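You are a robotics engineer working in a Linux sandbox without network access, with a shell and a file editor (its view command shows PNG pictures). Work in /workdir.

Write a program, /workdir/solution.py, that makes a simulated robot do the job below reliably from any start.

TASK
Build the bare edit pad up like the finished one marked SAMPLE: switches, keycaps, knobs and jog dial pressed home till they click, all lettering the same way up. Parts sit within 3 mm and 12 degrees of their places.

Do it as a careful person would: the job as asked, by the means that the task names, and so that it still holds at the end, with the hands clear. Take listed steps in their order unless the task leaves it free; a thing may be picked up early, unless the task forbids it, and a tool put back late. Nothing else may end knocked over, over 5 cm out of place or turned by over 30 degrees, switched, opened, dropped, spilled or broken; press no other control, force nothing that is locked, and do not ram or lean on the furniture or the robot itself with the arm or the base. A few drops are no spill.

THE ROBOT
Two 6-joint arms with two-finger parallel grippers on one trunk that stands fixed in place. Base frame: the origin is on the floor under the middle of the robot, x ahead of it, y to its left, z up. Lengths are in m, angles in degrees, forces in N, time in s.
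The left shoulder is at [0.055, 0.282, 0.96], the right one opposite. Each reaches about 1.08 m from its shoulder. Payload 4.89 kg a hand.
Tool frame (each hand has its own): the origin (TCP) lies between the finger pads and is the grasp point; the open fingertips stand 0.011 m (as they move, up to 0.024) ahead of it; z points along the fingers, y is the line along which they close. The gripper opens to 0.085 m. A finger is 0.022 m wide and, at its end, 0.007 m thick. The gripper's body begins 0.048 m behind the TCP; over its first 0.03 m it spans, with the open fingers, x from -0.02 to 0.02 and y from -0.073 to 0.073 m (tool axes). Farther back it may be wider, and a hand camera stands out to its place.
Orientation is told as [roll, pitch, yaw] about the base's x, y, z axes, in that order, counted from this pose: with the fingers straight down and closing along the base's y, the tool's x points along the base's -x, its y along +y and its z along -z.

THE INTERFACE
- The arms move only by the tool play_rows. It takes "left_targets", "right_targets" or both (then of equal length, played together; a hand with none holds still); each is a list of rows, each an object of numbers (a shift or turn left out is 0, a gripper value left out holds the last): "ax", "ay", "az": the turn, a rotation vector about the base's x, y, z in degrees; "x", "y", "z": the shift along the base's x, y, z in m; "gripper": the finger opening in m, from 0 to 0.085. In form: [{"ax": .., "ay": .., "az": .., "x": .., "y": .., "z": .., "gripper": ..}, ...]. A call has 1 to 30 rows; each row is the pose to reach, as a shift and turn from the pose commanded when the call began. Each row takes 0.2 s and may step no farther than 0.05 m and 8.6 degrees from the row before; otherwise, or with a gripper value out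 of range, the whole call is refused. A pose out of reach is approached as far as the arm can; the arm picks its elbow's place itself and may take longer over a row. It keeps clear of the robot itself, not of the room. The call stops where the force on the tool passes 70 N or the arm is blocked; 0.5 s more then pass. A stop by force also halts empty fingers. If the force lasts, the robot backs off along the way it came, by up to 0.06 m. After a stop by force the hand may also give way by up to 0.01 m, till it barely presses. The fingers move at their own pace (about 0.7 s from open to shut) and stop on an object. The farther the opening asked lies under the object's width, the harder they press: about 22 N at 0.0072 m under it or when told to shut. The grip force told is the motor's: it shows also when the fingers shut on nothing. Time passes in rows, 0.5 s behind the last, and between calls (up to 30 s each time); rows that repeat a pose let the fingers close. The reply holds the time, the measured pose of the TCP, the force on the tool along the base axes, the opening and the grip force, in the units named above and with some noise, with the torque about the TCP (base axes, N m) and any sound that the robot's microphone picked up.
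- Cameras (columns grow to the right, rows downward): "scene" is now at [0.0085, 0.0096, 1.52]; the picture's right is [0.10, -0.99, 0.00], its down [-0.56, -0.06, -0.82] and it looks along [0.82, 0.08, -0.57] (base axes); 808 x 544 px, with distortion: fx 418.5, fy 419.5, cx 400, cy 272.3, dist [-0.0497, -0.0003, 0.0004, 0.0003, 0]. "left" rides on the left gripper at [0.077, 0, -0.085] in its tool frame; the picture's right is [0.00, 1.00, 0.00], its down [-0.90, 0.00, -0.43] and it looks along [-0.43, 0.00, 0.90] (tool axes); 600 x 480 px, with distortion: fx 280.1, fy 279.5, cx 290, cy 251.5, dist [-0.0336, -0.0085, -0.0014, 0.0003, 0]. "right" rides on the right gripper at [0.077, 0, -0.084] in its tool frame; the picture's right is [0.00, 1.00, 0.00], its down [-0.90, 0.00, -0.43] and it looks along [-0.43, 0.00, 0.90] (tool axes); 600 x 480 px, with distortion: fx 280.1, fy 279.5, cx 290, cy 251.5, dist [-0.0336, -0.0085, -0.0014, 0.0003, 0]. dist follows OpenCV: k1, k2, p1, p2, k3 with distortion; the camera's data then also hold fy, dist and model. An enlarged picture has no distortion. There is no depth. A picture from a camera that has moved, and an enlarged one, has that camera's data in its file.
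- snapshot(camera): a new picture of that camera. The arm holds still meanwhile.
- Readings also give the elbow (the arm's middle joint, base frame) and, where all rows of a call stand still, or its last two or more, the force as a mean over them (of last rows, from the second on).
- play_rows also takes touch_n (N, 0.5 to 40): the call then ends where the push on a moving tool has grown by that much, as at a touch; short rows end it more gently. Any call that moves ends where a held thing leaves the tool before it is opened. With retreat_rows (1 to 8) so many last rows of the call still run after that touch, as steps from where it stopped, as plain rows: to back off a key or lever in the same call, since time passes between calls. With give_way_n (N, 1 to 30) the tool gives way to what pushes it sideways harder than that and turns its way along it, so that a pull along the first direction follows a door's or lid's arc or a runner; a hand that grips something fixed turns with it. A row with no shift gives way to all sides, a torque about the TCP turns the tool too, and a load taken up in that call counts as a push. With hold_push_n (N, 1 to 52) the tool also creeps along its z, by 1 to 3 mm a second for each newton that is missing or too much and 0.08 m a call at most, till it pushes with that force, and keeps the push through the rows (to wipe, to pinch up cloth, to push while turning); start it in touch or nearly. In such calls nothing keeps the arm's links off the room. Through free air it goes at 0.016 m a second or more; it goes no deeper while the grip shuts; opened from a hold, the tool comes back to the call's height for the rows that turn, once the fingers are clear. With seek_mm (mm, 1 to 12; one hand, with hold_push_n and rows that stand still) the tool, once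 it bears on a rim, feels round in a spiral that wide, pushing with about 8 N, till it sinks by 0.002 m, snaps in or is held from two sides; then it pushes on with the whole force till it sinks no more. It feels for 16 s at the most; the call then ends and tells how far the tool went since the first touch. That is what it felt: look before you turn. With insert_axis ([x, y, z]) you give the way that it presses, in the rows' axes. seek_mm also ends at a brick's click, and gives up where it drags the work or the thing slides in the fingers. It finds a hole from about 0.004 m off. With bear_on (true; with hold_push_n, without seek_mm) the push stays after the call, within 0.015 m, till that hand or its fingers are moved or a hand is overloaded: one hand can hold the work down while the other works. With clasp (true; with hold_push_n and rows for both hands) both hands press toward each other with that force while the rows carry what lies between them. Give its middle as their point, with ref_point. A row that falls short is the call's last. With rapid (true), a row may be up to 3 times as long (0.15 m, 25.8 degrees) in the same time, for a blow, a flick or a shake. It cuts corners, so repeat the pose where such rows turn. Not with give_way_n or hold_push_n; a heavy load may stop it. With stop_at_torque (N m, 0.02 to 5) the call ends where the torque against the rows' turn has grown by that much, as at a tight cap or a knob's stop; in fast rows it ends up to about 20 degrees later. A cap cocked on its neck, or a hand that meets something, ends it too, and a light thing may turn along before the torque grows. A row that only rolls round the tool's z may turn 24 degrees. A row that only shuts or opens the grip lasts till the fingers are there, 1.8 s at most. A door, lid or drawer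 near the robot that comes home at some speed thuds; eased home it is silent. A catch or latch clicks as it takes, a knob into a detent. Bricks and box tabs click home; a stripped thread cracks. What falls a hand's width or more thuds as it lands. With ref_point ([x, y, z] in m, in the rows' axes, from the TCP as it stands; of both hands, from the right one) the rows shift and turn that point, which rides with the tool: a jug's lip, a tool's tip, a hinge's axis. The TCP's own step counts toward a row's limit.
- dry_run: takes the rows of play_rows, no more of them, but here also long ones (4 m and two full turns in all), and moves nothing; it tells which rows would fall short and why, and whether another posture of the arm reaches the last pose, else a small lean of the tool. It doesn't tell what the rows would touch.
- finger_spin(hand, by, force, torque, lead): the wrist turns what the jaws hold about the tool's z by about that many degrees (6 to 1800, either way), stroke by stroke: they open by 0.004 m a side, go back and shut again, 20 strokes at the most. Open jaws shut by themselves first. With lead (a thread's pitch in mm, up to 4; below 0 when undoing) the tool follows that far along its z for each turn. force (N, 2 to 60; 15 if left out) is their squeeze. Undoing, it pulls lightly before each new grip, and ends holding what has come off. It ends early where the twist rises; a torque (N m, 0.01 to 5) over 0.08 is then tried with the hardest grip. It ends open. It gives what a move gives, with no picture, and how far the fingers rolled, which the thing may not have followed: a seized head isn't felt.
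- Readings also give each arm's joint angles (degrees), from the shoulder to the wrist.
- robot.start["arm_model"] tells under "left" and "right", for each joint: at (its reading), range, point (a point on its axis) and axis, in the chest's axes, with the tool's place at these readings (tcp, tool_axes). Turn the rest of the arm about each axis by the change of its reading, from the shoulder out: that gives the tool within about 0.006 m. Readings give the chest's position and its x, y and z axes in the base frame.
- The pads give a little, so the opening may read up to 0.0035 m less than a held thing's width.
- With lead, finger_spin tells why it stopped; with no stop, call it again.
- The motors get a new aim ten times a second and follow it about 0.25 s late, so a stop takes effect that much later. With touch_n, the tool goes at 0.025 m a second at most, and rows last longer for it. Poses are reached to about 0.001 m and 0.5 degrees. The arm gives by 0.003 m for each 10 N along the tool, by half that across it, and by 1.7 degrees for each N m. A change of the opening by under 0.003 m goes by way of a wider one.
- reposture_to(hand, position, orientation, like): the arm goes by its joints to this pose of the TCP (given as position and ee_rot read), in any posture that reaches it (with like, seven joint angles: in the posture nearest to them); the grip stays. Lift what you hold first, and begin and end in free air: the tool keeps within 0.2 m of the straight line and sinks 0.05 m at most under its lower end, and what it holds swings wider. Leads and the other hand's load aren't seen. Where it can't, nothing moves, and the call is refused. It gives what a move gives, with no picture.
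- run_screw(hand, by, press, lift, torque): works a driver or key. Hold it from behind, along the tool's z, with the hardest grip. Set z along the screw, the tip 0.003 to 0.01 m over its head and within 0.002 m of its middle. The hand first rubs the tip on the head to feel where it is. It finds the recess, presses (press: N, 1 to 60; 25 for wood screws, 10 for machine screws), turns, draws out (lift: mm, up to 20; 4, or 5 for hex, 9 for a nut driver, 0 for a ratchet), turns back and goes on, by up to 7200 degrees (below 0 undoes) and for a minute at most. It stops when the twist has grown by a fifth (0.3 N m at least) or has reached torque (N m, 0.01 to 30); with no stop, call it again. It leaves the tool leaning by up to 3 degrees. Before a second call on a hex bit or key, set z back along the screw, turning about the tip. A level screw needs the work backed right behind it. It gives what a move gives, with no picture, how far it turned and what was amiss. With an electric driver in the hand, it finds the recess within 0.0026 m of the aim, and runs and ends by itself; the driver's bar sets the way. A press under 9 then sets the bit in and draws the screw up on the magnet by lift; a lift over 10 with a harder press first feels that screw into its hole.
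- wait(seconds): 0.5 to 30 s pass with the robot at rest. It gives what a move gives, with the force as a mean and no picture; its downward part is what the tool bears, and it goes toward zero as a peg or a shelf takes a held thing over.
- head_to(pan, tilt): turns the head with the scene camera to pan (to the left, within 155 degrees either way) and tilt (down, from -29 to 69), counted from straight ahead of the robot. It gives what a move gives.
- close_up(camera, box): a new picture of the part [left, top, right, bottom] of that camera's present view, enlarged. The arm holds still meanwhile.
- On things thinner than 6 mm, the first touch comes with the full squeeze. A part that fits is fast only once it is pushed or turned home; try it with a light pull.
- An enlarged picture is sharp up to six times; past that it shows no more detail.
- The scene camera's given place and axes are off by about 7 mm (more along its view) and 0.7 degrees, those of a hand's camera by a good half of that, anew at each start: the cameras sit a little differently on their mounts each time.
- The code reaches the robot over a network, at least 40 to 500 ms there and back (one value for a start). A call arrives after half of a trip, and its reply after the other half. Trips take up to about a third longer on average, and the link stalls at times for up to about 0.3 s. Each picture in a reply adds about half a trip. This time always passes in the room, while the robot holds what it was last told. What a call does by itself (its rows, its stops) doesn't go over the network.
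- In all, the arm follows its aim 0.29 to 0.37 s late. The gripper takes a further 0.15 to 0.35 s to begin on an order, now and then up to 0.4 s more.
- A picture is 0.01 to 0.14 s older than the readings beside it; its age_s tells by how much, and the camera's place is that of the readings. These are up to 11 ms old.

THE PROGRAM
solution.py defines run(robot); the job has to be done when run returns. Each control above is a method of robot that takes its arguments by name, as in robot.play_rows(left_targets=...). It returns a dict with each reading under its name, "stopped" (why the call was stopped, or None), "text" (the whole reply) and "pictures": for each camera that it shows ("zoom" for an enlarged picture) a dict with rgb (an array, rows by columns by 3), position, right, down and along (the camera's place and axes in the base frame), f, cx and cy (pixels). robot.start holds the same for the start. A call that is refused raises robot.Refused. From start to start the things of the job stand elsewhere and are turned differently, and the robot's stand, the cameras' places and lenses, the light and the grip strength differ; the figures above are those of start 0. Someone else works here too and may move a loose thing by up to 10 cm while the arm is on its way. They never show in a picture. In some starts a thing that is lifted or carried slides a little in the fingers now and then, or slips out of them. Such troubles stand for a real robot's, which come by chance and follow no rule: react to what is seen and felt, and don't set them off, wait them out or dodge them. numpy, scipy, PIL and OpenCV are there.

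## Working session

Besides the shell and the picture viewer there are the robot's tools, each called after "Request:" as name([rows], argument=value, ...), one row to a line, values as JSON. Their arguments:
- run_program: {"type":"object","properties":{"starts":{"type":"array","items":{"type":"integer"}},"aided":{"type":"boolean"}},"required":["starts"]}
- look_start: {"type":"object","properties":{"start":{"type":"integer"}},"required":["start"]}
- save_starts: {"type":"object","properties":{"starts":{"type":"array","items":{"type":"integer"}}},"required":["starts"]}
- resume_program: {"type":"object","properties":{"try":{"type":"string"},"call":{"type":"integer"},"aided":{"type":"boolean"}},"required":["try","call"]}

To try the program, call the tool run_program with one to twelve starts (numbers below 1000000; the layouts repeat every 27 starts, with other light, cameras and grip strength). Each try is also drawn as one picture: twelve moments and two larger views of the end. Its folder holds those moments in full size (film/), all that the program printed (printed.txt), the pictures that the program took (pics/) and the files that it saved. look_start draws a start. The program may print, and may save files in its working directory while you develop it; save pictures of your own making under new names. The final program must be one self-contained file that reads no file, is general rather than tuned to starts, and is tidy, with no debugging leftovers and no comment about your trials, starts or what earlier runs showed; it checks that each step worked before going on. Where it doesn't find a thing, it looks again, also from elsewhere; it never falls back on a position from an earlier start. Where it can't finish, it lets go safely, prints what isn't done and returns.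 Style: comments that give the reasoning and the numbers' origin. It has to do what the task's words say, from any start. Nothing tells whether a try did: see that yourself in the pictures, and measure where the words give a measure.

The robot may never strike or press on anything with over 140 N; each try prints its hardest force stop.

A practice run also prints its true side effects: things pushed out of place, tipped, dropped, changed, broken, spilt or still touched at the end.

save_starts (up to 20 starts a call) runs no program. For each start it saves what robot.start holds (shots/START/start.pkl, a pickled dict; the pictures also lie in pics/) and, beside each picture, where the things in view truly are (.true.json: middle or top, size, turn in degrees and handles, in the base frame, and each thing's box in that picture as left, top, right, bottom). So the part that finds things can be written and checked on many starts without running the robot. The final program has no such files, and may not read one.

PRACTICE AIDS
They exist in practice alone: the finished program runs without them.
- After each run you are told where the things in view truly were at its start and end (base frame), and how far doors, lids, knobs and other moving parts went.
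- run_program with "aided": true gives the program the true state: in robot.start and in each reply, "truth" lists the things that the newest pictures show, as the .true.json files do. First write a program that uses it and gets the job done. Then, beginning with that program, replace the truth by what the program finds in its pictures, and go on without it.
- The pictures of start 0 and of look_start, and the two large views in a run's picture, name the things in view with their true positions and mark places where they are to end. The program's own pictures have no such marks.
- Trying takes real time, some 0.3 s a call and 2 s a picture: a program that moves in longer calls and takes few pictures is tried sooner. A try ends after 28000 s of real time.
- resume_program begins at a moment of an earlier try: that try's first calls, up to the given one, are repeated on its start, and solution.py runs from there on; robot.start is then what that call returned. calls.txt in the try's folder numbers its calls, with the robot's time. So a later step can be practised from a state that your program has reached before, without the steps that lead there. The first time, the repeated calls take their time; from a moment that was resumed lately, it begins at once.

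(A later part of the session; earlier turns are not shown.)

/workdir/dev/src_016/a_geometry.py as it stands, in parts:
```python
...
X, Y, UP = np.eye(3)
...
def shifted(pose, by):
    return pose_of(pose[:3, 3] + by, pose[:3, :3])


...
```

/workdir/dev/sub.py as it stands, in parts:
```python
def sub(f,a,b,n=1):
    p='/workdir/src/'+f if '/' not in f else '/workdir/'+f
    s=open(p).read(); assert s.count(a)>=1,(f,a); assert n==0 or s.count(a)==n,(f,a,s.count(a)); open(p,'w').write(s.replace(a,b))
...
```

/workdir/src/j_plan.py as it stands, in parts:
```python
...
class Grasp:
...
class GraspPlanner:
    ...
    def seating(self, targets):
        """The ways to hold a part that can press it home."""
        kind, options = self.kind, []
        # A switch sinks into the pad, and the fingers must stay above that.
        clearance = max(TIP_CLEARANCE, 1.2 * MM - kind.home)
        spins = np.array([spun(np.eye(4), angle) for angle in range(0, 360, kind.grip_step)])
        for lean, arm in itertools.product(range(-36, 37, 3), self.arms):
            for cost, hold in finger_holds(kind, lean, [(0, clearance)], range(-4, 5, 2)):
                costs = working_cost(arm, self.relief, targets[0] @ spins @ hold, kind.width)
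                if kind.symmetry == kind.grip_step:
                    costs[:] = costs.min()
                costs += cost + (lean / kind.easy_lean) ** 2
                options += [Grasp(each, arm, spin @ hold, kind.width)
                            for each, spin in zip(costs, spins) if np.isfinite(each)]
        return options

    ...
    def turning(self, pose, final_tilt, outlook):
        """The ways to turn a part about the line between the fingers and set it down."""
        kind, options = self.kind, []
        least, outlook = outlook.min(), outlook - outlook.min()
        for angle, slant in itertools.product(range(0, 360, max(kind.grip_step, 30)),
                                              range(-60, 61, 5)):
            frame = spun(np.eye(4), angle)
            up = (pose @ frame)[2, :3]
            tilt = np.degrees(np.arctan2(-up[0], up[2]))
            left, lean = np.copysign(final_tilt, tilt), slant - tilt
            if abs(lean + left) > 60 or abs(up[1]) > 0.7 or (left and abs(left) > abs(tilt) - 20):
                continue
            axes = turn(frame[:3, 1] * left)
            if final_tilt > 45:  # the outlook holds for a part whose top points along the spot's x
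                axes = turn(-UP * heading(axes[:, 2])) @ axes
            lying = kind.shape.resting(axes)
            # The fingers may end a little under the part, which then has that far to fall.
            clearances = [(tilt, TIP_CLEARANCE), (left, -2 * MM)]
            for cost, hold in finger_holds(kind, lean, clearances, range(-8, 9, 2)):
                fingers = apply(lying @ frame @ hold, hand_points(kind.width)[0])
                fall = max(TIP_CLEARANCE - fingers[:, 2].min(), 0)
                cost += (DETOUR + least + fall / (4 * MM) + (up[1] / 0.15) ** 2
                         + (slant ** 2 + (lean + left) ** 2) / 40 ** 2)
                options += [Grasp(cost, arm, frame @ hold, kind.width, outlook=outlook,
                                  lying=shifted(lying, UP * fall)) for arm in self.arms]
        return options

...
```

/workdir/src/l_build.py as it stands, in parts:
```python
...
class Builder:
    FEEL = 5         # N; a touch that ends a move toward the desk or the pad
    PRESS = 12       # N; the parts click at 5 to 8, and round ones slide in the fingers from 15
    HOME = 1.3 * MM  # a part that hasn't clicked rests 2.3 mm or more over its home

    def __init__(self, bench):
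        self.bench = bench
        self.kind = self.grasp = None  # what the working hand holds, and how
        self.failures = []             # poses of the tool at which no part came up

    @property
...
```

```bash
cd /workdir && cat src/g_parts.py src/h_desk.py; cat dev/build.sh dev/debug.py dev/odd.sh dev/sub.py dev/tg.py
```

```text
# ----------------------------------------------------------------------------
# Recognising loose parts
# ----------------------------------------------------------------------------

# Qualities of a fit. A thing that merely has a part's colour and width, such as a
# plug or a memory stick, shares three of its sides at most and stays under the second.
SURE_FIT, FAIR_FIT = 0.72, 0.64
UPRIGHT = 10  # a part tilted less than this stands on its foot


def ring_mean(layer, inner, outer):
    """The mean of a map in a ring round each cell; radii in cells."""
    ticks = np.arange(-int(outer), int(outer) + 1)
    distance = np.hypot(ticks, ticks[:, None])
    ring = np.float32((distance >= inner) & (distance <= outer))
    return cv2.filter2D(np.float32(layer), -1, ring / ring.sum())


def likeness(layer_of, kind, cell):
    """How far each cell of the colour maps has all of a part's colours within its
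    size, against an even ground (1 for a good match). Its first look is the likeliest."""
    radius = kind.width / 2 / cell
    scores = []
    for look, likelihood in zip(kind.looks, (1, 0.7)):
        matches = []
        for colour, share in look.items():
            layer = layer_of(colour) / share
            ground, square = (ring_mean(layer ** n, 1.8 * radius, 2.4 * radius) for n in (1, 2))
            excess = ring_mean(layer, 0, radius) - ground - np.sqrt(abs(square - ground ** 2)) / 2
            matches.append(0.8 * excess.clip(0, 1) + 0.2 * excess.clip(0, 1.5))
        scores.append(likelihood * np.prod(matches, axis=0) ** (1 / len(look)))
    return np.max(scores, axis=0)


def locate(views, kind, guess, heights):
    """The place near `guess`, at one of the heights, that has the part's colours
    in all views; gives (likeness, place)."""
    ticks = np.arange(-72, 73, 1.5) * MM
    offsets = lattice(ticks, ticks, [0]).reshape(len(ticks), len(ticks), 3)
    found = []
    for height in heights:
        points = offsets + [guess[0], guess[1], height]
        scores = np.mean([likeness(lambda colour: view.sample(view.masks[colour], points),
                                   kind, 1.5 * MM) for view in views], axis=0)
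        scores *= ramp(norm(offsets), 50 * MM, 10 * MM)
        found.append((scores.max(), points.reshape(-1, 3)[scores.argmax()]))
    return best_of(found)


def spill(view, kind, pose):
    """How much of the part's colours goes on past its outline, beyond what the
    ground has of them all round."""
    outside = np.ones_like(view.unhidden)
    for hull in kind.shape.hulls:
        cv2.fillConvexPoly(outside, view.outline(apply(pose, hull)), 0)
    distance = cv2.distanceTransform(outside, cv2.DIST_L2, 3) / view.scale_at(pose[:3, 3])
    band = (distance > 0.7 * MM) & (distance < 2.2 * MM)
    values = np.max([view.masks[colour][band] for look in kind.looks for colour in look], axis=0)
    values = values.clip(0, 1)
    return max(values.mean() - np.median(values), 0) if band.any() else 1


def fit_quality(views, kind, pose):
    """Mostly the share of edges in place. Each view may shift the part by the few
    tenths of a mm by which the views disagree."""
    shape = kind.shape
    edges, colour, spilt = np.mean(
        [(agreement(view, shape, refine([view], shape, pose, turns=(), reach=0.4 * MM)),
          colour_agreement(view, shape, pose), spill(view, kind, pose)) for view in views], axis=0)
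    return edges - 0.6 * max(0.6 - colour, 0) - 0.6 * spilt


def poses_lying(views, kind, tilt, ground):
    """The few best poses of a part that lies with this tilt over a point of the ground."""
    poses = [shifted(kind.shape.resting(turn(UP * yaw) @ turn(Y * tilt)), ground)
             for yaw in np.arange(0, kind.grip_step if tilt % 180 == 0 else 360, 7.5)]
    scores, poses = map(np.array, zip(*search(views, kind.shape, poses, 7 * MM, 0.7 * MM)))
    peaks = np.flatnonzero(scores == ndimage.maximum_filter(scores, 7, mode="wrap"))
    return [refine(views, kind.shape, poses[n]) for n in peaks[np.argsort(-scores[peaks])[:4]]]


def judged(views, kind, pose, doubt=0.0):
    """(quality, kind, pose), with a keycap turned as its lettering says. Only an
    upright one shows lettering, which tells more than its outline does."""
    quality = fit_quality(views, kind, pose) - doubt
    if kind.lettering is not None and tilt_of(pose) < UPRIGHT:
        correlation, pose = lettering_up(views, kind, pose)
        quality += np.interp(correlation, [0.4, 0.8], [-0.3, 0.1])
    return quality, kind, pose


def identify(views, wanted, kinds, middle, desk_height, ground_height):
    """Which part lies at a place, and how; gives (quality, kind, pose). All kinds of
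    a like colour compete, in every way they can rest on the desk. Only if none fits
    well is the wanted one tried on top of something, and leaning."""
    fits = []
    for kind in kinds:
        score, place = locate(views, kind, middle, [desk_height + kind.shape.middle[2]])
        if kind is wanted or (score > 0.3 and norm((place - middle)[:2]) < 10 * MM):
            fits += [judged(views, kind, pose) for tilt in (0, *kind.tipped)
                     for pose in poses_lying(views, kind, tilt, np.r_[place[:2], desk_height])]
    if best_of(fits)[0] > SURE_FIT + 0.04:
        return best_of(fits)

    shape = wanted.shape
    for tilt in (0, *wanted.tipped, 25, 55, 120, 155):
        rise = apply(shape.resting(turn(Y * tilt)), shape.middle)[2]
        for ground in {max(middle[2] - rise, desk_height), ground_height}:
            place = locate(views, wanted, middle, [ground + rise])[1]
            for pose in poses_lying(views, wanted, tilt, np.r_[place[:2], ground])[:2]:
                # More unknowns always gain a little, hence the doubts.
                level = refine(views, shape, pose, (X, Y, UP), reach=1.5 * MM)
                leaning = refine(views, shape, level, (X, Y, UP), (X, Y, UP), 1.5 * MM)
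                fits += [judged(views, wanted, each, doubt)
                         for each, doubt in ((level, 0.04), (leaning, 0.07))
                         if apply(each, shape.corners)[:, 2].min() > desk_height - 1.5 * MM]
    return best_of(fits)


# ----------------------------------------------------------------------------
# The map of the desk
# ----------------------------------------------------------------------------

def top_of(planes, pose, cells):
    """How far a convex body reaches over each point; 0 where it isn't over it."""
    normals = planes[:, :3] @ pose[:3, :3].T
    outside = (cells - pose[:3, 3]) @ normals.T + planes[:, 3]
    rate = normals[:, 2] + 1e-9
    crossing = -outside / rate
    top = crossing[..., rate > 0].min(-1)
    return top.clip(0) * (top > crossing[..., rate < 0].max(-1))


class Desk:
    """For each cell of the desk round the pad, the colours lately seen there and a
    limit to how high anything there can stand. The cameras give no depth, but a ray
    that ends on bare desk has passed through free air."""
    CELL = 3 * MM
    LEVELS = np.array([0, 4, 8, 12, 17, 23, 30, 40, 52, 66, 82, 100, 125, 150]) * MM
    PART_MIDDLE = 8 * MM

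    def __init__(self, pad, sample):
        self.sample_corners = apply(sample, (STAND + FINISHED).corners)
        xs, ys = np.arange(-0.3, 0.3, self.CELL), np.arange(-0.63, 0.63, self.CELL)
        self.cells = lattice(pad[0, 3] + xs, pad[1, 3] + ys, [0]).reshape(len(xs), len(ys), 3)
        self.set_height(pad)
        self.limits = np.full(self.cells.shape[:2], self.LEVELS[-1], np.float32)
        self.inland = np.zeros_like(self.limits)  # the distance behind the desk's front edge
        self.looks = np.zeros_like(self.limits)
        self.layers = {colour: np.zeros_like(self.limits) for colour in COLOURS}

    def set_height(self, pad):
        self.height = self.cells[..., 2] = pad[2, 3] - PAD_HEIGHT

    def add(self, view, pad):
        bare = cv2.erode(view.bare_desk, np.ones((2, 2)))
        # What covers the desk where nothing known is in the line of sight is new.
        covered = cv2.fillConvexPoly(view.covered_desk(), view.outline(self.sample_corners), 0)
        new = view.sample(covered, self.cells) > 0.99
        for level in self.LEVELS[1:]:
            way = (view.eye - self.cells) * level / (view.eye[2] - self.height)
            index = np.float32((self.cells + way - self.cells[0, 0]) / self.CELL)
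            new &= cv2.remap(self.limits, index[..., 1], index[..., 0], cv2.INTER_NEAREST) < level
        new = ndimage.binary_dilation(ndimage.binary_erosion(new), iterations=3)
        self.limits[new] = self.limits[new].clip(PAD_HEIGHT)
        for level in self.LEVELS[:-1]:
            open_cells = np.nonzero(self.limits > level)
            pixels = view.project(self.cells[open_cells] + UP * (level + 2 * MM))
            free = ndimage.map_coordinates(bare, pixels.T[::-1], order=1) > 0.99
            self.limits[tuple(index[free] for index in open_cells)] = level

        ground = top_of(CASE.planes[0], pad, self.cells)[..., None]
        pixels = np.float32(view.project(self.cells + UP * (ground + self.PART_MIDDLE)))
        seen = cv2.remap(view.unhidden, pixels, None, cv2.INTER_NEAREST)
        self.looks += seen
        weight = seen / self.looks.clip(1, 2.5)
        for colour, layer in self.layers.items():
            mask = cv2.blur(view.masks[colour], (3, 3))
            layer += weight * (cv2.remap(mask, pixels, None, cv2.INTER_LINEAR) - layer)

    def find_edge(self):
        """The front of the largest stretch of bare desk. From the head the desk's
        front face looks like some 27 mm more of its top."""
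        labels, _ = ndimage.label(ndimage.binary_opening(self.limits == 0, iterations=2))
        bare = np.uint8(labels == np.bincount(labels[labels > 0], minlength=1).argmax())
        cv2.fillConvexPoly(bare, cv2.convexHull(cv2.findNonZero(bare)), 1)
        self.inland = np.where(bare.any(0), bare.cumsum(0) * self.CELL - 27 * MM, 0)

    def likely_places(self, kind, pad):
        """(score, place) of the patches that have the part's colours and size; a
        patch with bare desk round it counts for more."""
        radius = kind.width / 2 / self.CELL
        taken = (self.limits > 0) & (self.inland > -15 * MM)
        scores = likeness(lambda colour: self.layers[colour] * taken, kind, self.CELL)
        crowded = ramp(ring_mean(self.limits > 5 * MM, radius + 4, radius + 7), 0, 0.4)
        scores *= np.where(top_of(CASE.planes[0], pad, self.cells) > 0, 0.6, 1 - 0.6 * crowded)
        peaks = (scores == ndimage.maximum_filter(scores, int(2 * radius) | 1)) & (scores > 0.08)
        return list(zip(scores[peaks], self.cells[peaks] + UP * self.PART_MIDDLE))

    def free_spots(self, kind, near):
        """Level poses, turned every way, on bare desk with room for a part and the fingers."""
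        bare = (self.limits == 0) & (self.inland > 20 * MM)
        room = ndimage.distance_transform_edt(bare) * self.CELL
        places = self.cells[::8, ::8][room[::8, ::8] > kind.width / 2 + 20 * MM]
        return np.array([pose_of(place, turn(UP * yaw)) for yaw in range(0, 360, 30)
                         for place in places[np.argsort(norm(places - near))[:80]]])


class Relief:
    """The desk's limits on a finer grid, with bodies of known shape in their true
    form. `known` and `left_out` are lists of (shape, pose)."""
    FINER = 3
    CELL = Desk.CELL / FINER

    def __init__(self, desk, known, left_out=()):
        self.desk = desk
        self.origin = desk.cells[0, 0] - (X + Y) * self.CELL * (self.FINER // 2)
        self.heights = np.kron(desk.limits * (desk.inland >= 0),
                               np.ones((self.FINER, self.FINER), np.float32))
        # The limits are loose round a body, where no camera sees its foot.
        for shape, pose in (*known, *left_out):
            outline = cv2.convexHull(self.index(apply(pose, shape.corners))[:, ::-1].copy())
            cv2.fillConvexPoly(self.heights, outline, 0)
            cv2.polylines(self.heights, [outline], True, 0, round(12 * MM / self.CELL))
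        for shape, pose in known:
            for hull, planes in zip(shape.hulls, shape.planes):
                corners = self.index(apply(pose, hull))
                window = tuple(map(slice, corners.min(0), corners.max(0) + 1))
                rows, columns = np.mgrid[window] * self.CELL
                cells = self.origin + rows[..., None] * X + columns[..., None] * Y
                self.heights[window] = np.maximum(self.heights[window], top_of(planes, pose, cells))
        self.widened = {by: cv2.dilate(self.heights, np.ones((2 * by + 1,) * 2)) for by in (0, 2, 10)}

    def index(self, points):
        index = np.rint((points - self.origin)[..., :2] / self.CELL).astype(np.int32)
        return index.clip(0, np.int32(self.heights.shape) - 1)

    def inland(self, point):
        return self.desk.inland[tuple(self.index(point) // self.FINER)]

    def depths(self, points, widening=0):
        """How deep points lie in the relief, widened by so many mm."""
        index = self.index(points)
        return self.origin[2] + self.widened[widening][index[..., 0], index[..., 1]] - points[..., 2]


#!/bin/sh
cd /workdir; cat $(LC_ALL=C ls src/*.py) "$@" > solution.py; python -c "import solution" && wc -l solution.py

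# ==== DEVELOPMENT HOOKS ====
import pickle, time, traceback
np.set_printoptions(suppress=True, precision=1, linewidth=250, legacy='1.25')
class _D: n = 0; clock = 0; views = []; bench = None; truth = None; f = None
def _log(*a):
    if _D.f is None: _D.f = open('log.txt', 'a')
    print('%4d %5.0f' % (_D.n, _D.clock), *a, file=_D.f, flush=True)
class _Proxy:
    def __init__(s, r): s.r = r; s.start = r.start; s.Refused = r.Refused
    def __getattr__(s, name):
        def call(**kw):
            _D.n += 1
            reply = getattr(s.r, name)(**kw)
            _D.clock = reply.get('clock', _D.clock); _D.reply = reply
            if name == 'snapshot' and 'truth' in reply and kw['camera'] != 'scene':
                t = reply['truth']; t = t if isinstance(t, list) else t['things']; _D.truth = _D.truth or set()
                for x in t:
                    if any(w in x['name'] for w in ('key switch', 'keycap', 'small pad', 'jog')):
                        key = (x['name'], *np.round(np.array(x['centre']) / .003))
                        if key not in _D.truth: _D.truth.add(key); _log('      truth', x['name'], np.array(x['centre']) / MM, x.get('yaw'), x.get('tilt'))
            heard = [l for l in reply['text'].splitlines() if 'heard' in l]
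            if (reply['stopped'] and 'seek_mm' not in kw) or heard: _log('   !', name, (reply['stopped'] or '')[:70], heard)
            return reply
        return call
def _p(pose): return 'None' if pose is None else '%s yaw %.1f tilt %.1f' % (pose[:3, 3] / MM, heading(pose[:3, 0]), tilt_of(pose))
def _hook(owner, name, after):
    old = getattr(owner, name) if owner else globals()[name]
    def new(*a, **k):
        t = time.process_time(); r = old(*a, **k); _D.dt = time.process_time() - t
        after(r, *a, **k); return r
    setattr(owner, name, new) if owner else globals().__setitem__(name, new)
def _view(v, cam, picture):
    v.n = _D.n; arm = getattr(cam, 'arm', None); B = getattr(_D, 'builder', None)
    _D.views.append(dict(n=_D.n, name=cam.name, pose=v.pose.copy(), wood=v.wood, focal=v.focal, centre=v.centre, dist=v.dist, tool=arm and arm.tool, gap=arm and arm.gap,
        hold=B and B.grasp and B.grasp.hold, kind=B and B.kind and B.kind.name, pad=_D.bench and _D.bench.pad, done=_D.bench and [s.done for s in _D.bench.seats]))
_hook(Camera, 'view_of', _view); _hook(HandCamera, 'view_of', _view)
_hook(Bench, '__init__', lambda r, s, *a: setattr(_D, 'bench', s))
_hook(Builder, '__init__', lambda r, s, *a: setattr(_D, 'builder', s))
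_hook(None, 'solve_mount', lambda r, s, *a: _log('mount', len(s), r[0][:3, 3] / MM, turn_of(r[0][:3, :3]), _p(r[1]), 'miss %.2f' % (r[2] / MM)))
_hook(Bench, 'read_sample', lambda r, s: _log('sample', _p(s.sample), [x.kind.name[:3] for x in s.seats[8:16]]))
_hook(Bench, 'survey', lambda r, s: _log('survey'))
_old_identify = identify
def identify(views, wanted, kinds, place, *a):
    t = time.process_time(); r = _old_identify(views, wanted, kinds, place, *a); k = r[1]
    _log('  id', wanted.name, [v.n for v in views], place / MM, '->', k.name, 'q %.2f' % r[0], _p(r[2]), 'cpu %.1f' % (time.process_time() - t),
         *(['%.2f' % np.mean([lettering_match(v, k, spun(r[2], a)) for v in views]) for a in range(0, 360, 90)] if k.lettering is not None else []))
    return r
_hook(Bench, 'examine', lambda r, s, kind, place: r[1] is None and _log('  nothing', kind.name, place / MM))
def _grasp(g, s, pose, *a):
    t = pose @ g.hold; w = s.kind.width; d = isinstance(g, Drag)
    _log('  grasp', s.kind.name, g.arm.side, 'DRAG %s' % (g.way / MM) if d else 'cost %.1f ' % g.cost + ('seat' if g.lying is None else 'DESK tilt %.0f' % tilt_of(g.lying)), 'slant %.0f' % angle_between(t[:3, 2], -UP), 'lean %.0f' % angle_between(g.hold[:3, 2], -UP), 'tip', apply(g.hold, UP * fingertip(w)) / MM, 'stretch %.3f roll %.0f' % g.arm.posture(t), 'clash %.1f' % clash(g.arm, s.relief, t, 0 if d else w + OPENING), 'cpu %.1f' % _D.dt)
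_hook(GraspPlanner, 'choose', _grasp)
_old_settle = Arm.settle
def _settle(s, goal, *a, **k):
    e0 = (s.tool - goal)[:3, 3] / MM; n = _D.n; r = _old_settle(s, goal, *a, **k)
    _log('    settle', e0, '->', (s.tool - goal)[:3, 3] / MM, _D.n - n, 'rot', turn_of(s.tool[:3, :3] @ goal[:3, :3].T)); _D.goal = goal; return r
Arm.settle = _settle
_hook(Builder, 'pick', lambda r, s, kind, *a: _log('  picked', kind.name, 'gap %.1f' % (s.arm.gap / MM)))
_hook(Builder, 'press', lambda r, s: _log('  press', s.kind.name, r, 'end', (s.arm.tool - shifted(_D.goal, -UP * (s.kind.stroke + 3 * MM)))[:3, 3] / MM, (_D.reply['stopped'] or '')[28:75]))
_hook(Builder, 'push_home', lambda r, s, seat: _log('  push_home', seat.kind.name, r))
_hook(None, 'judged', lambda r, v, *a: setattr(_D, 'j', (r, v[0].n)))
_hook(Builder, 'is_home', lambda r, s, seat, **k: _log('  home', seat.kind.name, r, _D.j[1], 'q %.2f' % _D.j[0][0], _p(inverse(s.bench.pad @ pose_of(seat.foot)) @ _D.j[0][2])))
_old_follow = Bench.follow_pad
def _follow(s, view, *a, **k):
    old = s.pad; t = time.process_time(); r = _old_follow(s, view, *a, **k)
    _log('    pad', view.n, r, '%.2f' % agreement(view, pad_shape(s.seats), s.pad), 'moved', (s.pad - old)[:3, 3] / MM, '%.2f' % wrap(heading(s.pad[:3, 0]) - heading(old[:3, 0])), 'cpu %.1f' % (time.process_time() - t)); return r
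Bench.follow_pad = _follow
_old_hold = Builder.check_hold
def _held(s, view):
    old = s.grasp.hold
    try: _old_hold(s, view)
    finally: _log('    held', s.kind.name, view.n, *['%.2f' % agreement(view, s.kind.shape, s.arm.tool @ inverse(h)) for h in (old, s.grasp.hold)], (inverse(s.grasp.hold) - inverse(old))[:3, 3] / MM, 'gap %.1f' % (s.arm.gap / MM))
Builder.check_hold = _held
_hook(Builder, 'set_down', lambda r, s, *a: _log('  set down', r / MM))
_hook(Builder, 'fill', lambda r, s, seat, *a: _log('SEAT', s.bench.seats.index(seat), seat.kind.name, seat.done))
_hook(Mishap, '__init__', lambda r, s, *a: _log('MISHAP', *a))
_old_play = Arm.play
def _play(s, poses, gap=None, **o):
    B = getattr(_D, 'builder', None)
    if 'truth' in s.robot.start and B and B.kind and len(poses) > 3 and not o and gap is None and norm((poses[0] - poses[-1])[:3, 3]) > .02:
        if not hasattr(_D, 'rng'): _D.rng = np.random.default_rng(int(1e4 * sum(s.robot.start['left_position']))); _D.drops = 0
        if _D.rng.random() < DROP_RATE.get(B.kind.name, DROP_RATE['cap']) and _D.drops < 9:
            _D.drops += 1; k = int(_D.rng.integers(0, len(poses) + 2))
            if k: _old_play(s, poses[:k])
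            _old_play(s, (poses + poses[-1:] * 6)[k:k + 4], B.kind.width + .008); r = _old_play(s, [s.aim] * 2, 0)
            _log('FORCED DROP', B.kind.name, B.held[:3, 3] / MM); return {**r, 'stopped': 'left the tool'}
    return _old_play(s, poses, gap, **o)
Arm.play = _play
DROP_RATE = {'switch': .25, 'cap': .25, 'knob': .35, 'jog dial': .35}
def print(*a, **k):
    if 'file' in k or 'trying again' not in str(a[0]): __import__('builtins').print(*a, **k)
_run = run
def run(robot):
    t = time.time()
    try: _run(_Proxy(robot))
    except Exception: _log(traceback.format_exc()); print(traceback.format_exc()[-600:])
    b = _D.bench
    _log('END pad', _p(b.pad), 'real %.0f cpu %.0f' % (time.time() - t, time.process_time()))
    pickle.dump(dict(views=_D.views, letters=[(s.kind.name, s.kind.lettering) for s in b.seats[8:16]], sample=b.sample, desk=b.desk and b.desk.height), open('views.pkl', 'wb'))
#!/bin/sh
# unusual events of runs
for f in /workdir/runs/$1*/log.txt; do echo "== $f  nothing: $(grep -c nothing $f) setdowns: $(grep -c 'set down' $f) surveys: $(grep -c survey $f)"; grep -E "MISHAP|False|push_home|Traceback|  ! " $f | grep -vE "it sank and bears again.*snap|the force on the tool changed" | cut -c1-${2:-150}; done
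def sub(f,a,b,n=1):
    p='/workdir/src/'+f if '/' not in f else '/workdir/'+f
    s=open(p).read(); assert s.count(a)>=1,(f,a); assert n==0 or s.count(a)==n,(f,a,s.count(a)); open(p,'w').write(s.replace(a,b))
def between(f,a,b,new):
    p='/workdir/src/'+f if '/' not in f else '/workdir/'+f
    s=open(p).read(); i=s.index(a); j=s.index(b,i+1) if b else len(s); open(p,'w').write(s[:i]+new+s[j:])
exec(open('dev/load.py').read())
def f(a):
    run,n=a.split(':'); n=int(n); b=bench_at(run,n); k,pose=found_at(run,n); seat=[s for s in b.seats if not s.done and s.kind.name==k.name][0]
    t0=time.process_time(); rel=b.relief([(k.shape,pose)]); spots=b.desk.free_spots(k,b.pad[:3,3]-.1*X)
    g=GraspPlanner(b.arms,rel,k,spots,[]).choose(pose,seat_poses(b.pad,seat)); t=pose@g.hold; d=isinstance(g,Drag); w=0 if d else k.width+OPENING
    lab='%s %s slant %.0f clash %.1f'%(a[4:],'DRAG %s'%(g.way/MM).round() if d else 'seat' if g.lying is None else 'DESK',angle_between(t[:3,2],-UP),clash(g.arm,rel,t,w))
    print(lab,g.arm.side,'' if d else 'cost %.1f'%g.cost,apply(g.hold,UP*fingertip(w))/MM,'cpu %.1f'%(time.process_time()-t0))
    return [reliefpic(rel,pose[:3,3],t,w,label=lab),cv2.resize(getview(run,n-1).rgb,(500,400))]
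sheet([np.hstack(r) for r in pmap(f,sys.argv[1:])],2)
```

```bash
cd /workdir && export OMP_NUM_THREADS=1 && python - <<'E'
exec(open('dev/sub.py').read())
sub('j_plan.py','Grasp(each, arm, spin @ hold, kind.width)','Grasp(each, arm, spin @ hold)')
sub('j_plan.py','''Grasp(cost, arm, frame @ hold, kind.width, outlook=outlook,
                                  lying=shifted(lying, UP * fall)) for arm in self.arms]''','''Grasp(cost, arm, frame @ hold, shifted(lying, UP * fall), outlook)
                            for arm in self.arms]''')
sub('l_build.py','''    PRESS = 12 ''','''    DRAG = 3         # N; enough for the fingertips to keep their hold on a part's top
    PRESS = 12 ''')
E
grep -n "grasp.width\|\.give\b\|SAMPLE_ROOM\|failed_picks\|g\.width" src/*.py dev/debug.py dev/mock.py dev/load.py; dev/build.sh dev/debug.py && rm -f pics/a.png && python dev/tg.py 016_start119:397 016_start119:418 016_start119:1624 016_start114:540 015_start19:61 016_start115:517 015_start2:336
```

```text
2167 solution.py
start119:418 DRAG [-55.   0.   0.] slant 40 clash 1.6 left  [ 6.03 -4.72 21.23] cpu 0.3
start114:540 DESK slant 0 clash 0.0 left cost 3.0 [-0.  -0.   1.8] cpu 0.4
start19:61 DRAG [-15.  26.   0.] slant 35 clash 0.0 right  [ 6.53 -4.95 20.54] cpu 0.4
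start115:517 DESK slant 25 clash 0.0 left cost 12.3 [0.   0.47 6.42] cpu 0.4
start2:336 DRAG [-26. -15.   0.] slant 0 clash 0.1 left  [-7.8   0.    7.62] cpu 0.6
start119:397 DRAG [-55.   0.   0.] slant 40 clash 2.3 left  [ 5.47 -5.36 21.23] cpu 0.3
start119:1624 DRAG [-55.   0.   0.] slant 45 clash 0.9 left  [ 2.48 -6.62 21.87] cpu 0.4
```

View /workdir/pics/a.png

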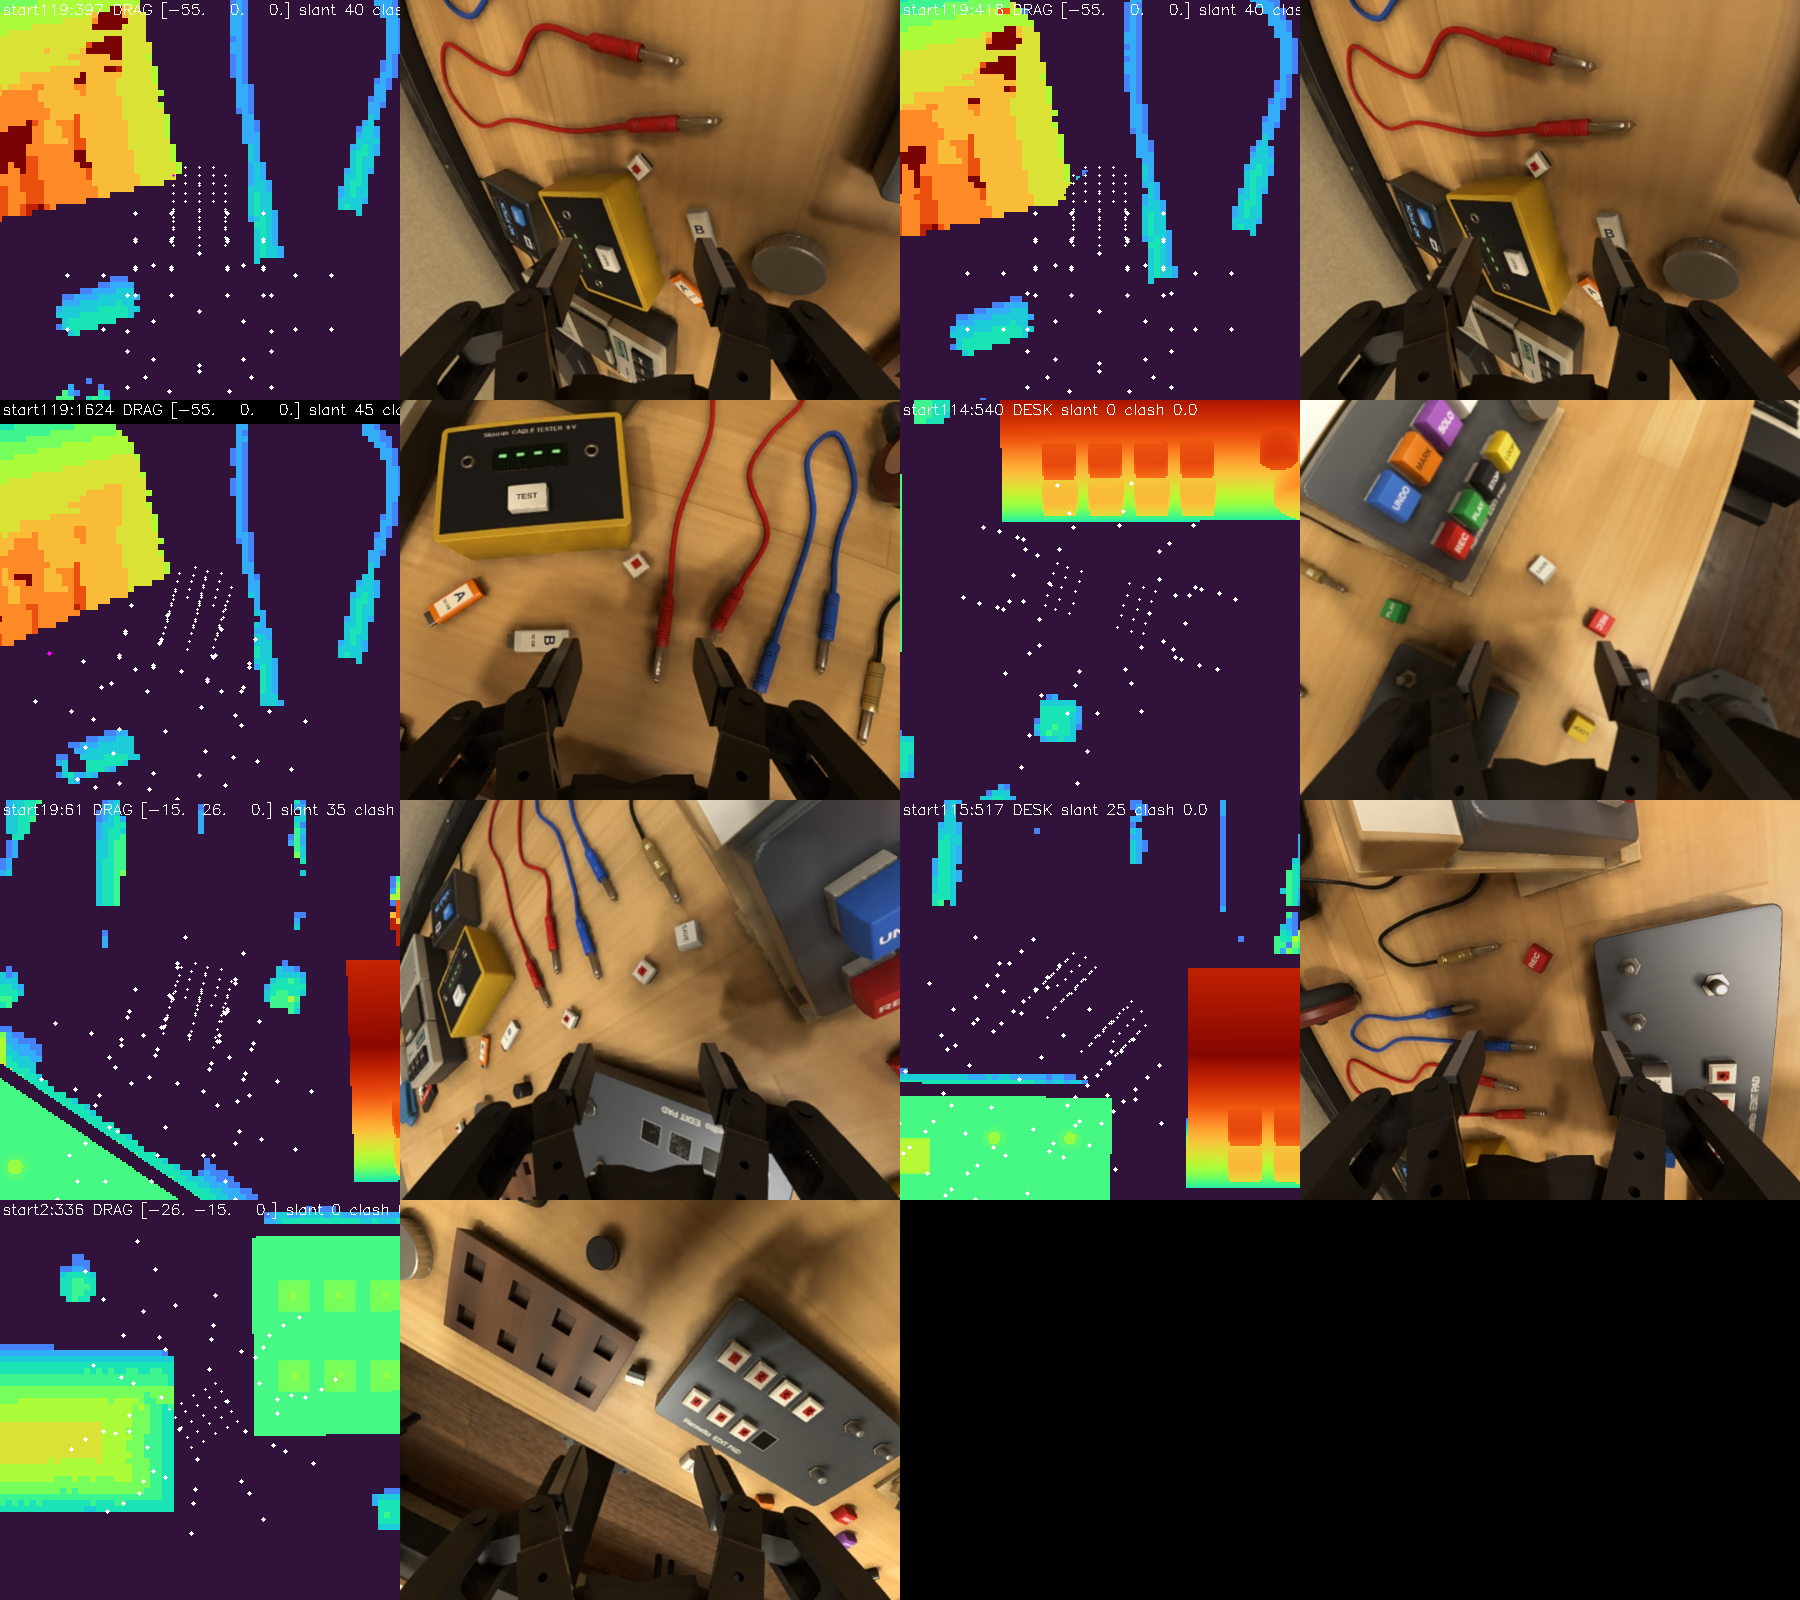

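```bash
cd /workdir && export OMP_NUM_THREADS=1 && wc -l dev/mock.py && (timeout 550 python dev/mock.py 1 0.0 > /tmp/m1.txt 2>&1 & timeout 550 python dev/mock.py 2 0.15 > /tmp/m2.txt 2>&1; wait); tail -n 12 /tmp/m1.txt /tmp/m2.txt | cut -c1-200
```

```text
133 dev/mock.py
==> /tmp/m1.txt <==
The pad is built up.
mock 1 seated 19 cap yaws [0, 0, 0, 0, 0, 0, 0, 0] clock 606

==> /tmp/m2.txt <==
The pad is built up.
mock 2 seated 19 cap yaws [0, 0, 0, 0, 0, 0, 0, 0] clock 785
```

Request:
run_program(starts=[119,13,14,15], aided=true)

```text
start 119: the program ran to its end; ended at 4906 s after 3349 calls; force stops 0; side effects: none; picture: runs/018_start119/film.png
truly, at the start (base frame, m): bare edit pad middle [0.895, 0.1, 0.798], turned -90.0 degrees; key switch middle [0.941, 0.432, 0.787], turned -179.0 degrees; rec keycap middle [0.824, -0.044, 0.786], turned -161.0 degrees; key switch middle [0.907, 0.295, 0.787], turned 108.0 degrees; play keycap middle [0.781, 0.125, 0.786], turned -83.0 degrees; key switch middle [0.899, 0.467, 0.787], turned 121.0 degrees; stop keycap middle [0.808, 0.009, 0.786], turned 30.0 degrees; key switch middle [0.992, 0.151, 0.787], turned -71.0 degrees; loop keycap middle [0.777, -0.052, 0.786], turned 142.0 degrees; key switch middle [0.98, 0.329, 0.787], turned 119.0 degrees; undo keycap middle [0.822, -0.108, 0.786], turned -58.0 degrees; key switch middle [0.857, 0.412, 0.787], turned 59.0 degrees; mark keycap middle [0.804, -0.207, 0.786], turned 59.0 degrees; key switch middle [0.905, 0.402, 0.787], turned 173.0 degrees; solo keycap middle [0.796, 0.164, 0.786], turned 63.0 degrees; key switch middle [0.989, 0.058, 0.787], turned -144.0 degrees
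truly, at the end (base frame, m): bare edit pad middle [0.852, 0.079, 0.798], turned -67.0 degrees; key switch middle [0.851, 0.133, 0.807], turned -67.0 degrees; rec keycap middle [0.805, 0.139, 0.817], turned -67.0 degrees; play keycap middle [0.814, 0.118, 0.817], turned -67.0 degrees; key switch middle [0.869, 0.091, 0.807], turned -157.0 degrees; stop keycap middle [0.823, 0.097, 0.817], turned -67.0 degrees; key switch middle [0.805, 0.139, 0.807], turned -68.0 degrees; loop keycap middle [0.832, 0.076, 0.817], turned -67.0 degrees; key switch middle [1.004, 0.253, 0.788], turned -173.0 degrees; undo keycap middle [0.847, 0.157, 0.81], turned -70.0 degrees; mark keycap middle [0.851, 0.133, 0.817], turned -67.0 degrees; key switch middle [0.832, 0.076, 0.807], turned 23.0 degrees; solo keycap middle [0.86, 0.112, 0.817], turned -66.0 degrees; save keycap middle [0.869, 0.091, 0.817], turned -67.0 degrees; small pad knob middle [0.893, 0.057, 0.814], turned 176.0 degrees; small pad knob middle [0.907, 0.022, 0.814], turned 126.0 degrees
truly, parts that move: f two piano key turns from 0 (shut) to 3 (open) degrees: -0 at the start, -0 to -0 on the way, -0 at the end; e two piano key turns from 0 (shut) to 3 (open) degrees: -0 at the start, -0 to -0 on the way, -0 at the end
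Not done: blue keycap

start 13: the program ran to its end; ended at 1902 s after 1242 calls; force stops 0; side effects: none; picture: runs/018_start13/film.png
truly, at the start (base frame, m): bare edit pad middle [0.845, 0.05, 0.798], turned -90.0 degrees; key switch middle [0.886, 0.204, 0.787], turned 38.0 degrees; rec keycap middle [0.757, 0.155, 0.786], turned -59.0 degrees; key switch middle [0.939, 0.096, 0.787], turned -121.0 degrees; play keycap middle [0.773, -0.217, 0.786], turned -47.0 degrees; key switch middle [0.929, 0.298, 0.787], turned 32.0 degrees; stop keycap middle [0.732, -0.206, 0.786], turned -51.0 degrees; key switch middle [0.761, 0.093, 0.787], turned 121.0 degrees; loop keycap middle [0.943, -0.073, 0.786], turned -50.0 degrees; key switch middle [0.737, 0.23, 0.787], turned -128.0 degrees; undo keycap middle [0.744, 0.014, 0.786], turned -101.0 degrees; key switch middle [0.857, 0.355, 0.787], turned -176.0 degrees; mark keycap middle [0.749, -0.255, 0.786], turned 180.0 degrees; key switch middle [0.733, 0.287, 0.787], turned 77.0 degrees; solo keycap middle [0.735, -0.03, 0.786], turned 113.0 degrees; key switch middle [0.872, 0.27, 0.787], turned 44.0 degrees
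truly, at the end (base frame, m): bare edit pad middle [0.844, 0.05, 0.798], turned -90.0 degrees; key switch middle [0.864, 0.055, 0.807], turned 90.0 degrees; rec keycap middle [0.824, 0.124, 0.817], turned -90.0 degrees; key switch middle [0.824, 0.124, 0.807], turned -90.0 degrees; play keycap middle [0.824, 0.101, 0.817], turned -90.0 degrees; key switch middle [0.864, 0.078, 0.807], turned 90.0 degrees; stop keycap middle [0.824, 0.078, 0.817], turned -90.0 degrees; loop keycap middle [0.824, 0.055, 0.817], turned -89.0 degrees; key switch middle [0.824, 0.055, 0.807], turned 180.0 degrees; undo keycap middle [0.864, 0.124, 0.817], turned -90.0 degrees; key switch middle [0.824, 0.078, 0.807], turned 90.0 degrees; mark keycap middle [0.864, 0.101, 0.817], turned -90.0 degrees; solo keycap middle [0.864, 0.078, 0.817], turned -91.0 degrees; save keycap middle [0.864, 0.055, 0.817], turned -90.0 degrees; small pad knob middle [0.873, 0.014, 0.814], turned -50.0 degrees; small pad knob middle [0.874, -0.024, 0.814], turned -157.0 degrees
truly, parts that move: d two piano key turns from 0 (shut) to 3 (open) degrees: -0 at the start, -0 to -0 on the way, -0 at the end; c two piano key turns from 0 (shut) to 3 (open) degrees: -0 at the start, -0 to -0 on the way, -0 at the end; e two piano key turns from 0 (shut) to 3 (open) degrees: -0 at the start, -0 to -0 on the way, -0 at the end; f two piano key turns from 0 (shut) to 3 (open) degrees: -0 at the start, -0 to -0 on the way, -0 at the end; tape rewind key slides from 0 (shut) to 3 (open) mm: -0 at the start, -0 to -0 on the way, -0 at the end; tape play key slides from 0 (shut) to 3 (open) mm: -0 at the start, -0 to -0 on the way, -0 at the end; tape stop key slides from 0 (shut) to 3 (open) mm: -0 at the start, -0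 to -0 on the way, -0 at the end; tape forward key slides from 0 (shut) to 3 (open) mm: -0 at the start, -0 to -0 on the way, -0 at the end
The pad is built up.

start 14: the program ran to its end; ended at 23 s after 51 calls; force stops 0; side effects: none; picture: runs/018_start14/film.png
truly, at the start (base frame, m): bare edit pad middle [0.895, 0.1, 0.798], turned -90.0 degrees; key switch middle [0.907, 0.266, 0.787], turned -107.0 degrees; rec keycap middle [0.831, -0.055, 0.786], turned -97.0 degrees; key switch middle [0.787, 0.297, 0.787], turned -65.0 degrees; play keycap middle [0.786, -0.223, 0.786], turned 95.0 degrees; key switch middle [0.774, 0.387, 0.787], turned 32.0 degrees; stop keycap middle [0.833, -0.185, 0.786], turned 114.0 degrees; key switch middle [0.943, 0.226, 0.787], turned 28.0 degrees; loop keycap middle [0.806, 0.078, 0.786], turned 142.0 degrees; key switch middle [0.807, 0.183, 0.787], turned -145.0 degrees; undo keycap middle [0.773, -0.007, 0.786], turned -173.0 degrees; key switch middle [0.875, 0.431, 0.787], turned -101.0 degrees; mark keycap middle [0.991, -0.01, 0.786], turned -133.0 degrees; key switch middle [0.767, 0.189, 0.787], turned 106.0 degrees; solo keycap middle [0.786, -0.103, 0.786], turned -63.0 degrees; key switch middle [0.981, 0.37, 0.787], turned -49.0 degrees
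truly, at the end (base frame, m): bare edit pad middle [0.895, 0.1, 0.798], turned -90.0 degrees; key switch middle [0.907, 0.266, 0.787], turned -107.0 degrees; rec keycap middle [0.831, -0.055, 0.786], turned -97.0 degrees; key switch middle [0.787, 0.297, 0.787], turned -65.0 degrees; play keycap middle [0.786, -0.223, 0.786], turned 95.0 degrees; key switch middle [0.774, 0.387, 0.787], turned 32.0 degrees; stop keycap middle [0.833, -0.185, 0.786], turned 114.0 degrees; key switch middle [0.943, 0.226, 0.787], turned 28.0 degrees; loop keycap middle [0.806, 0.078, 0.786], turned 142.0 degrees; key switch middle [0.807, 0.183, 0.787], turned -145.0 degrees; undo keycap middle [0.773, -0.007, 0.786], turned -173.0 degrees; key switch middle [0.875, 0.431, 0.787], turned -101.0 degrees; mark keycap middle [0.991, -0.01, 0.786], turned -133.0 degrees; key switch middle [0.767, 0.189, 0.787], turned 106.0 degrees; solo keycap middle [0.786, -0.103, 0.786], turned -63.0 degrees; key switch middle [0.981, 0.37, 0.787], turned -49.0 degrees
Stopped: the sample can't be read
Not done: switch, switch, switch, switch, switch, switch, switch, switch, knob, knob, jog dial

start 15: the program ran to its end; ended at 1707 s after 1186 calls; force stops 0; side effects: none; picture: runs/018_start15/film.png
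truly, at the start (base frame, m): bare edit pad middle [0.895, 0.1, 0.798], turned -90.0 degrees; key switch middle [0.867, 0.455, 0.787], turned -5.0 degrees; rec keycap middle [0.996, 0.189, 0.786], turned -121.0 degrees; key switch middle [0.978, 0.084, 0.787], turned 134.0 degrees; play keycap middle [0.844, -0.127, 0.786], turned 177.0 degrees; key switch middle [0.836, -0.041, 0.787], turned 27.0 degrees; stop keycap middle [0.822, -0.252, 0.786], turned -48.0 degrees; key switch middle [0.916, 0.23, 0.787], turned 117.0 degrees; loop keycap middle [0.997, 0.14, 0.786], turned -35.0 degrees; key switch middle [0.878, 0.39, 0.787], turned 6.0 degrees; undo keycap middle [0.946, -0.308, 0.786], turned -127.0 degrees; key switch middle [0.974, 0.42, 0.787], turned -119.0 degrees; mark keycap middle [0.981, 0.008, 0.786], turned 63.0 degrees; key switch middle [0.81, 0.126, 0.787], turned 134.0 degrees; solo keycap middle [0.808, 0.044, 0.786], turned 117.0 degrees; key switch middle [0.965, 0.231, 0.787], turned 115.0 degrees
truly, at the end (base frame, m): bare edit pad middle [0.895, 0.1, 0.798], turned -90.0 degrees; key switch middle [0.875, 0.105, 0.807], turned 0.0 degrees; rec keycap middle [0.875, 0.174, 0.817], turned -90.0 degrees; play keycap middle [0.875, 0.151, 0.817], turned -90.0 degrees; stop keycap middle [0.875, 0.128, 0.817], turned -90.0 degrees; loop keycap middle [0.875, 0.105, 0.817], turned -94.0 degrees; key switch middle [0.875, 0.128, 0.807], turned 90.0 degrees; undo keycap middle [0.915, 0.174, 0.817], turned -90.0 degrees; key switch middle [0.915, 0.105, 0.807], turned 180.0 degrees; mark keycap middle [0.915, 0.151, 0.817], turned -90.0 degrees; key switch middle [0.915, 0.174, 0.807], turned -180.0 degrees; solo keycap middle [0.915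, 0.128, 0.817], turned -90.0 degrees; save keycap middle [0.915, 0.105, 0.817], turned -90.0 degrees; small pad knob middle [0.924, 0.064, 0.814], turned 60.0 degrees; small pad knob middle [0.924, 0.026, 0.814], turned 87.0 degrees; jog dial middle [0.878, 0.045, 0.814], turned 5.0 degrees
The pad is built up.
```

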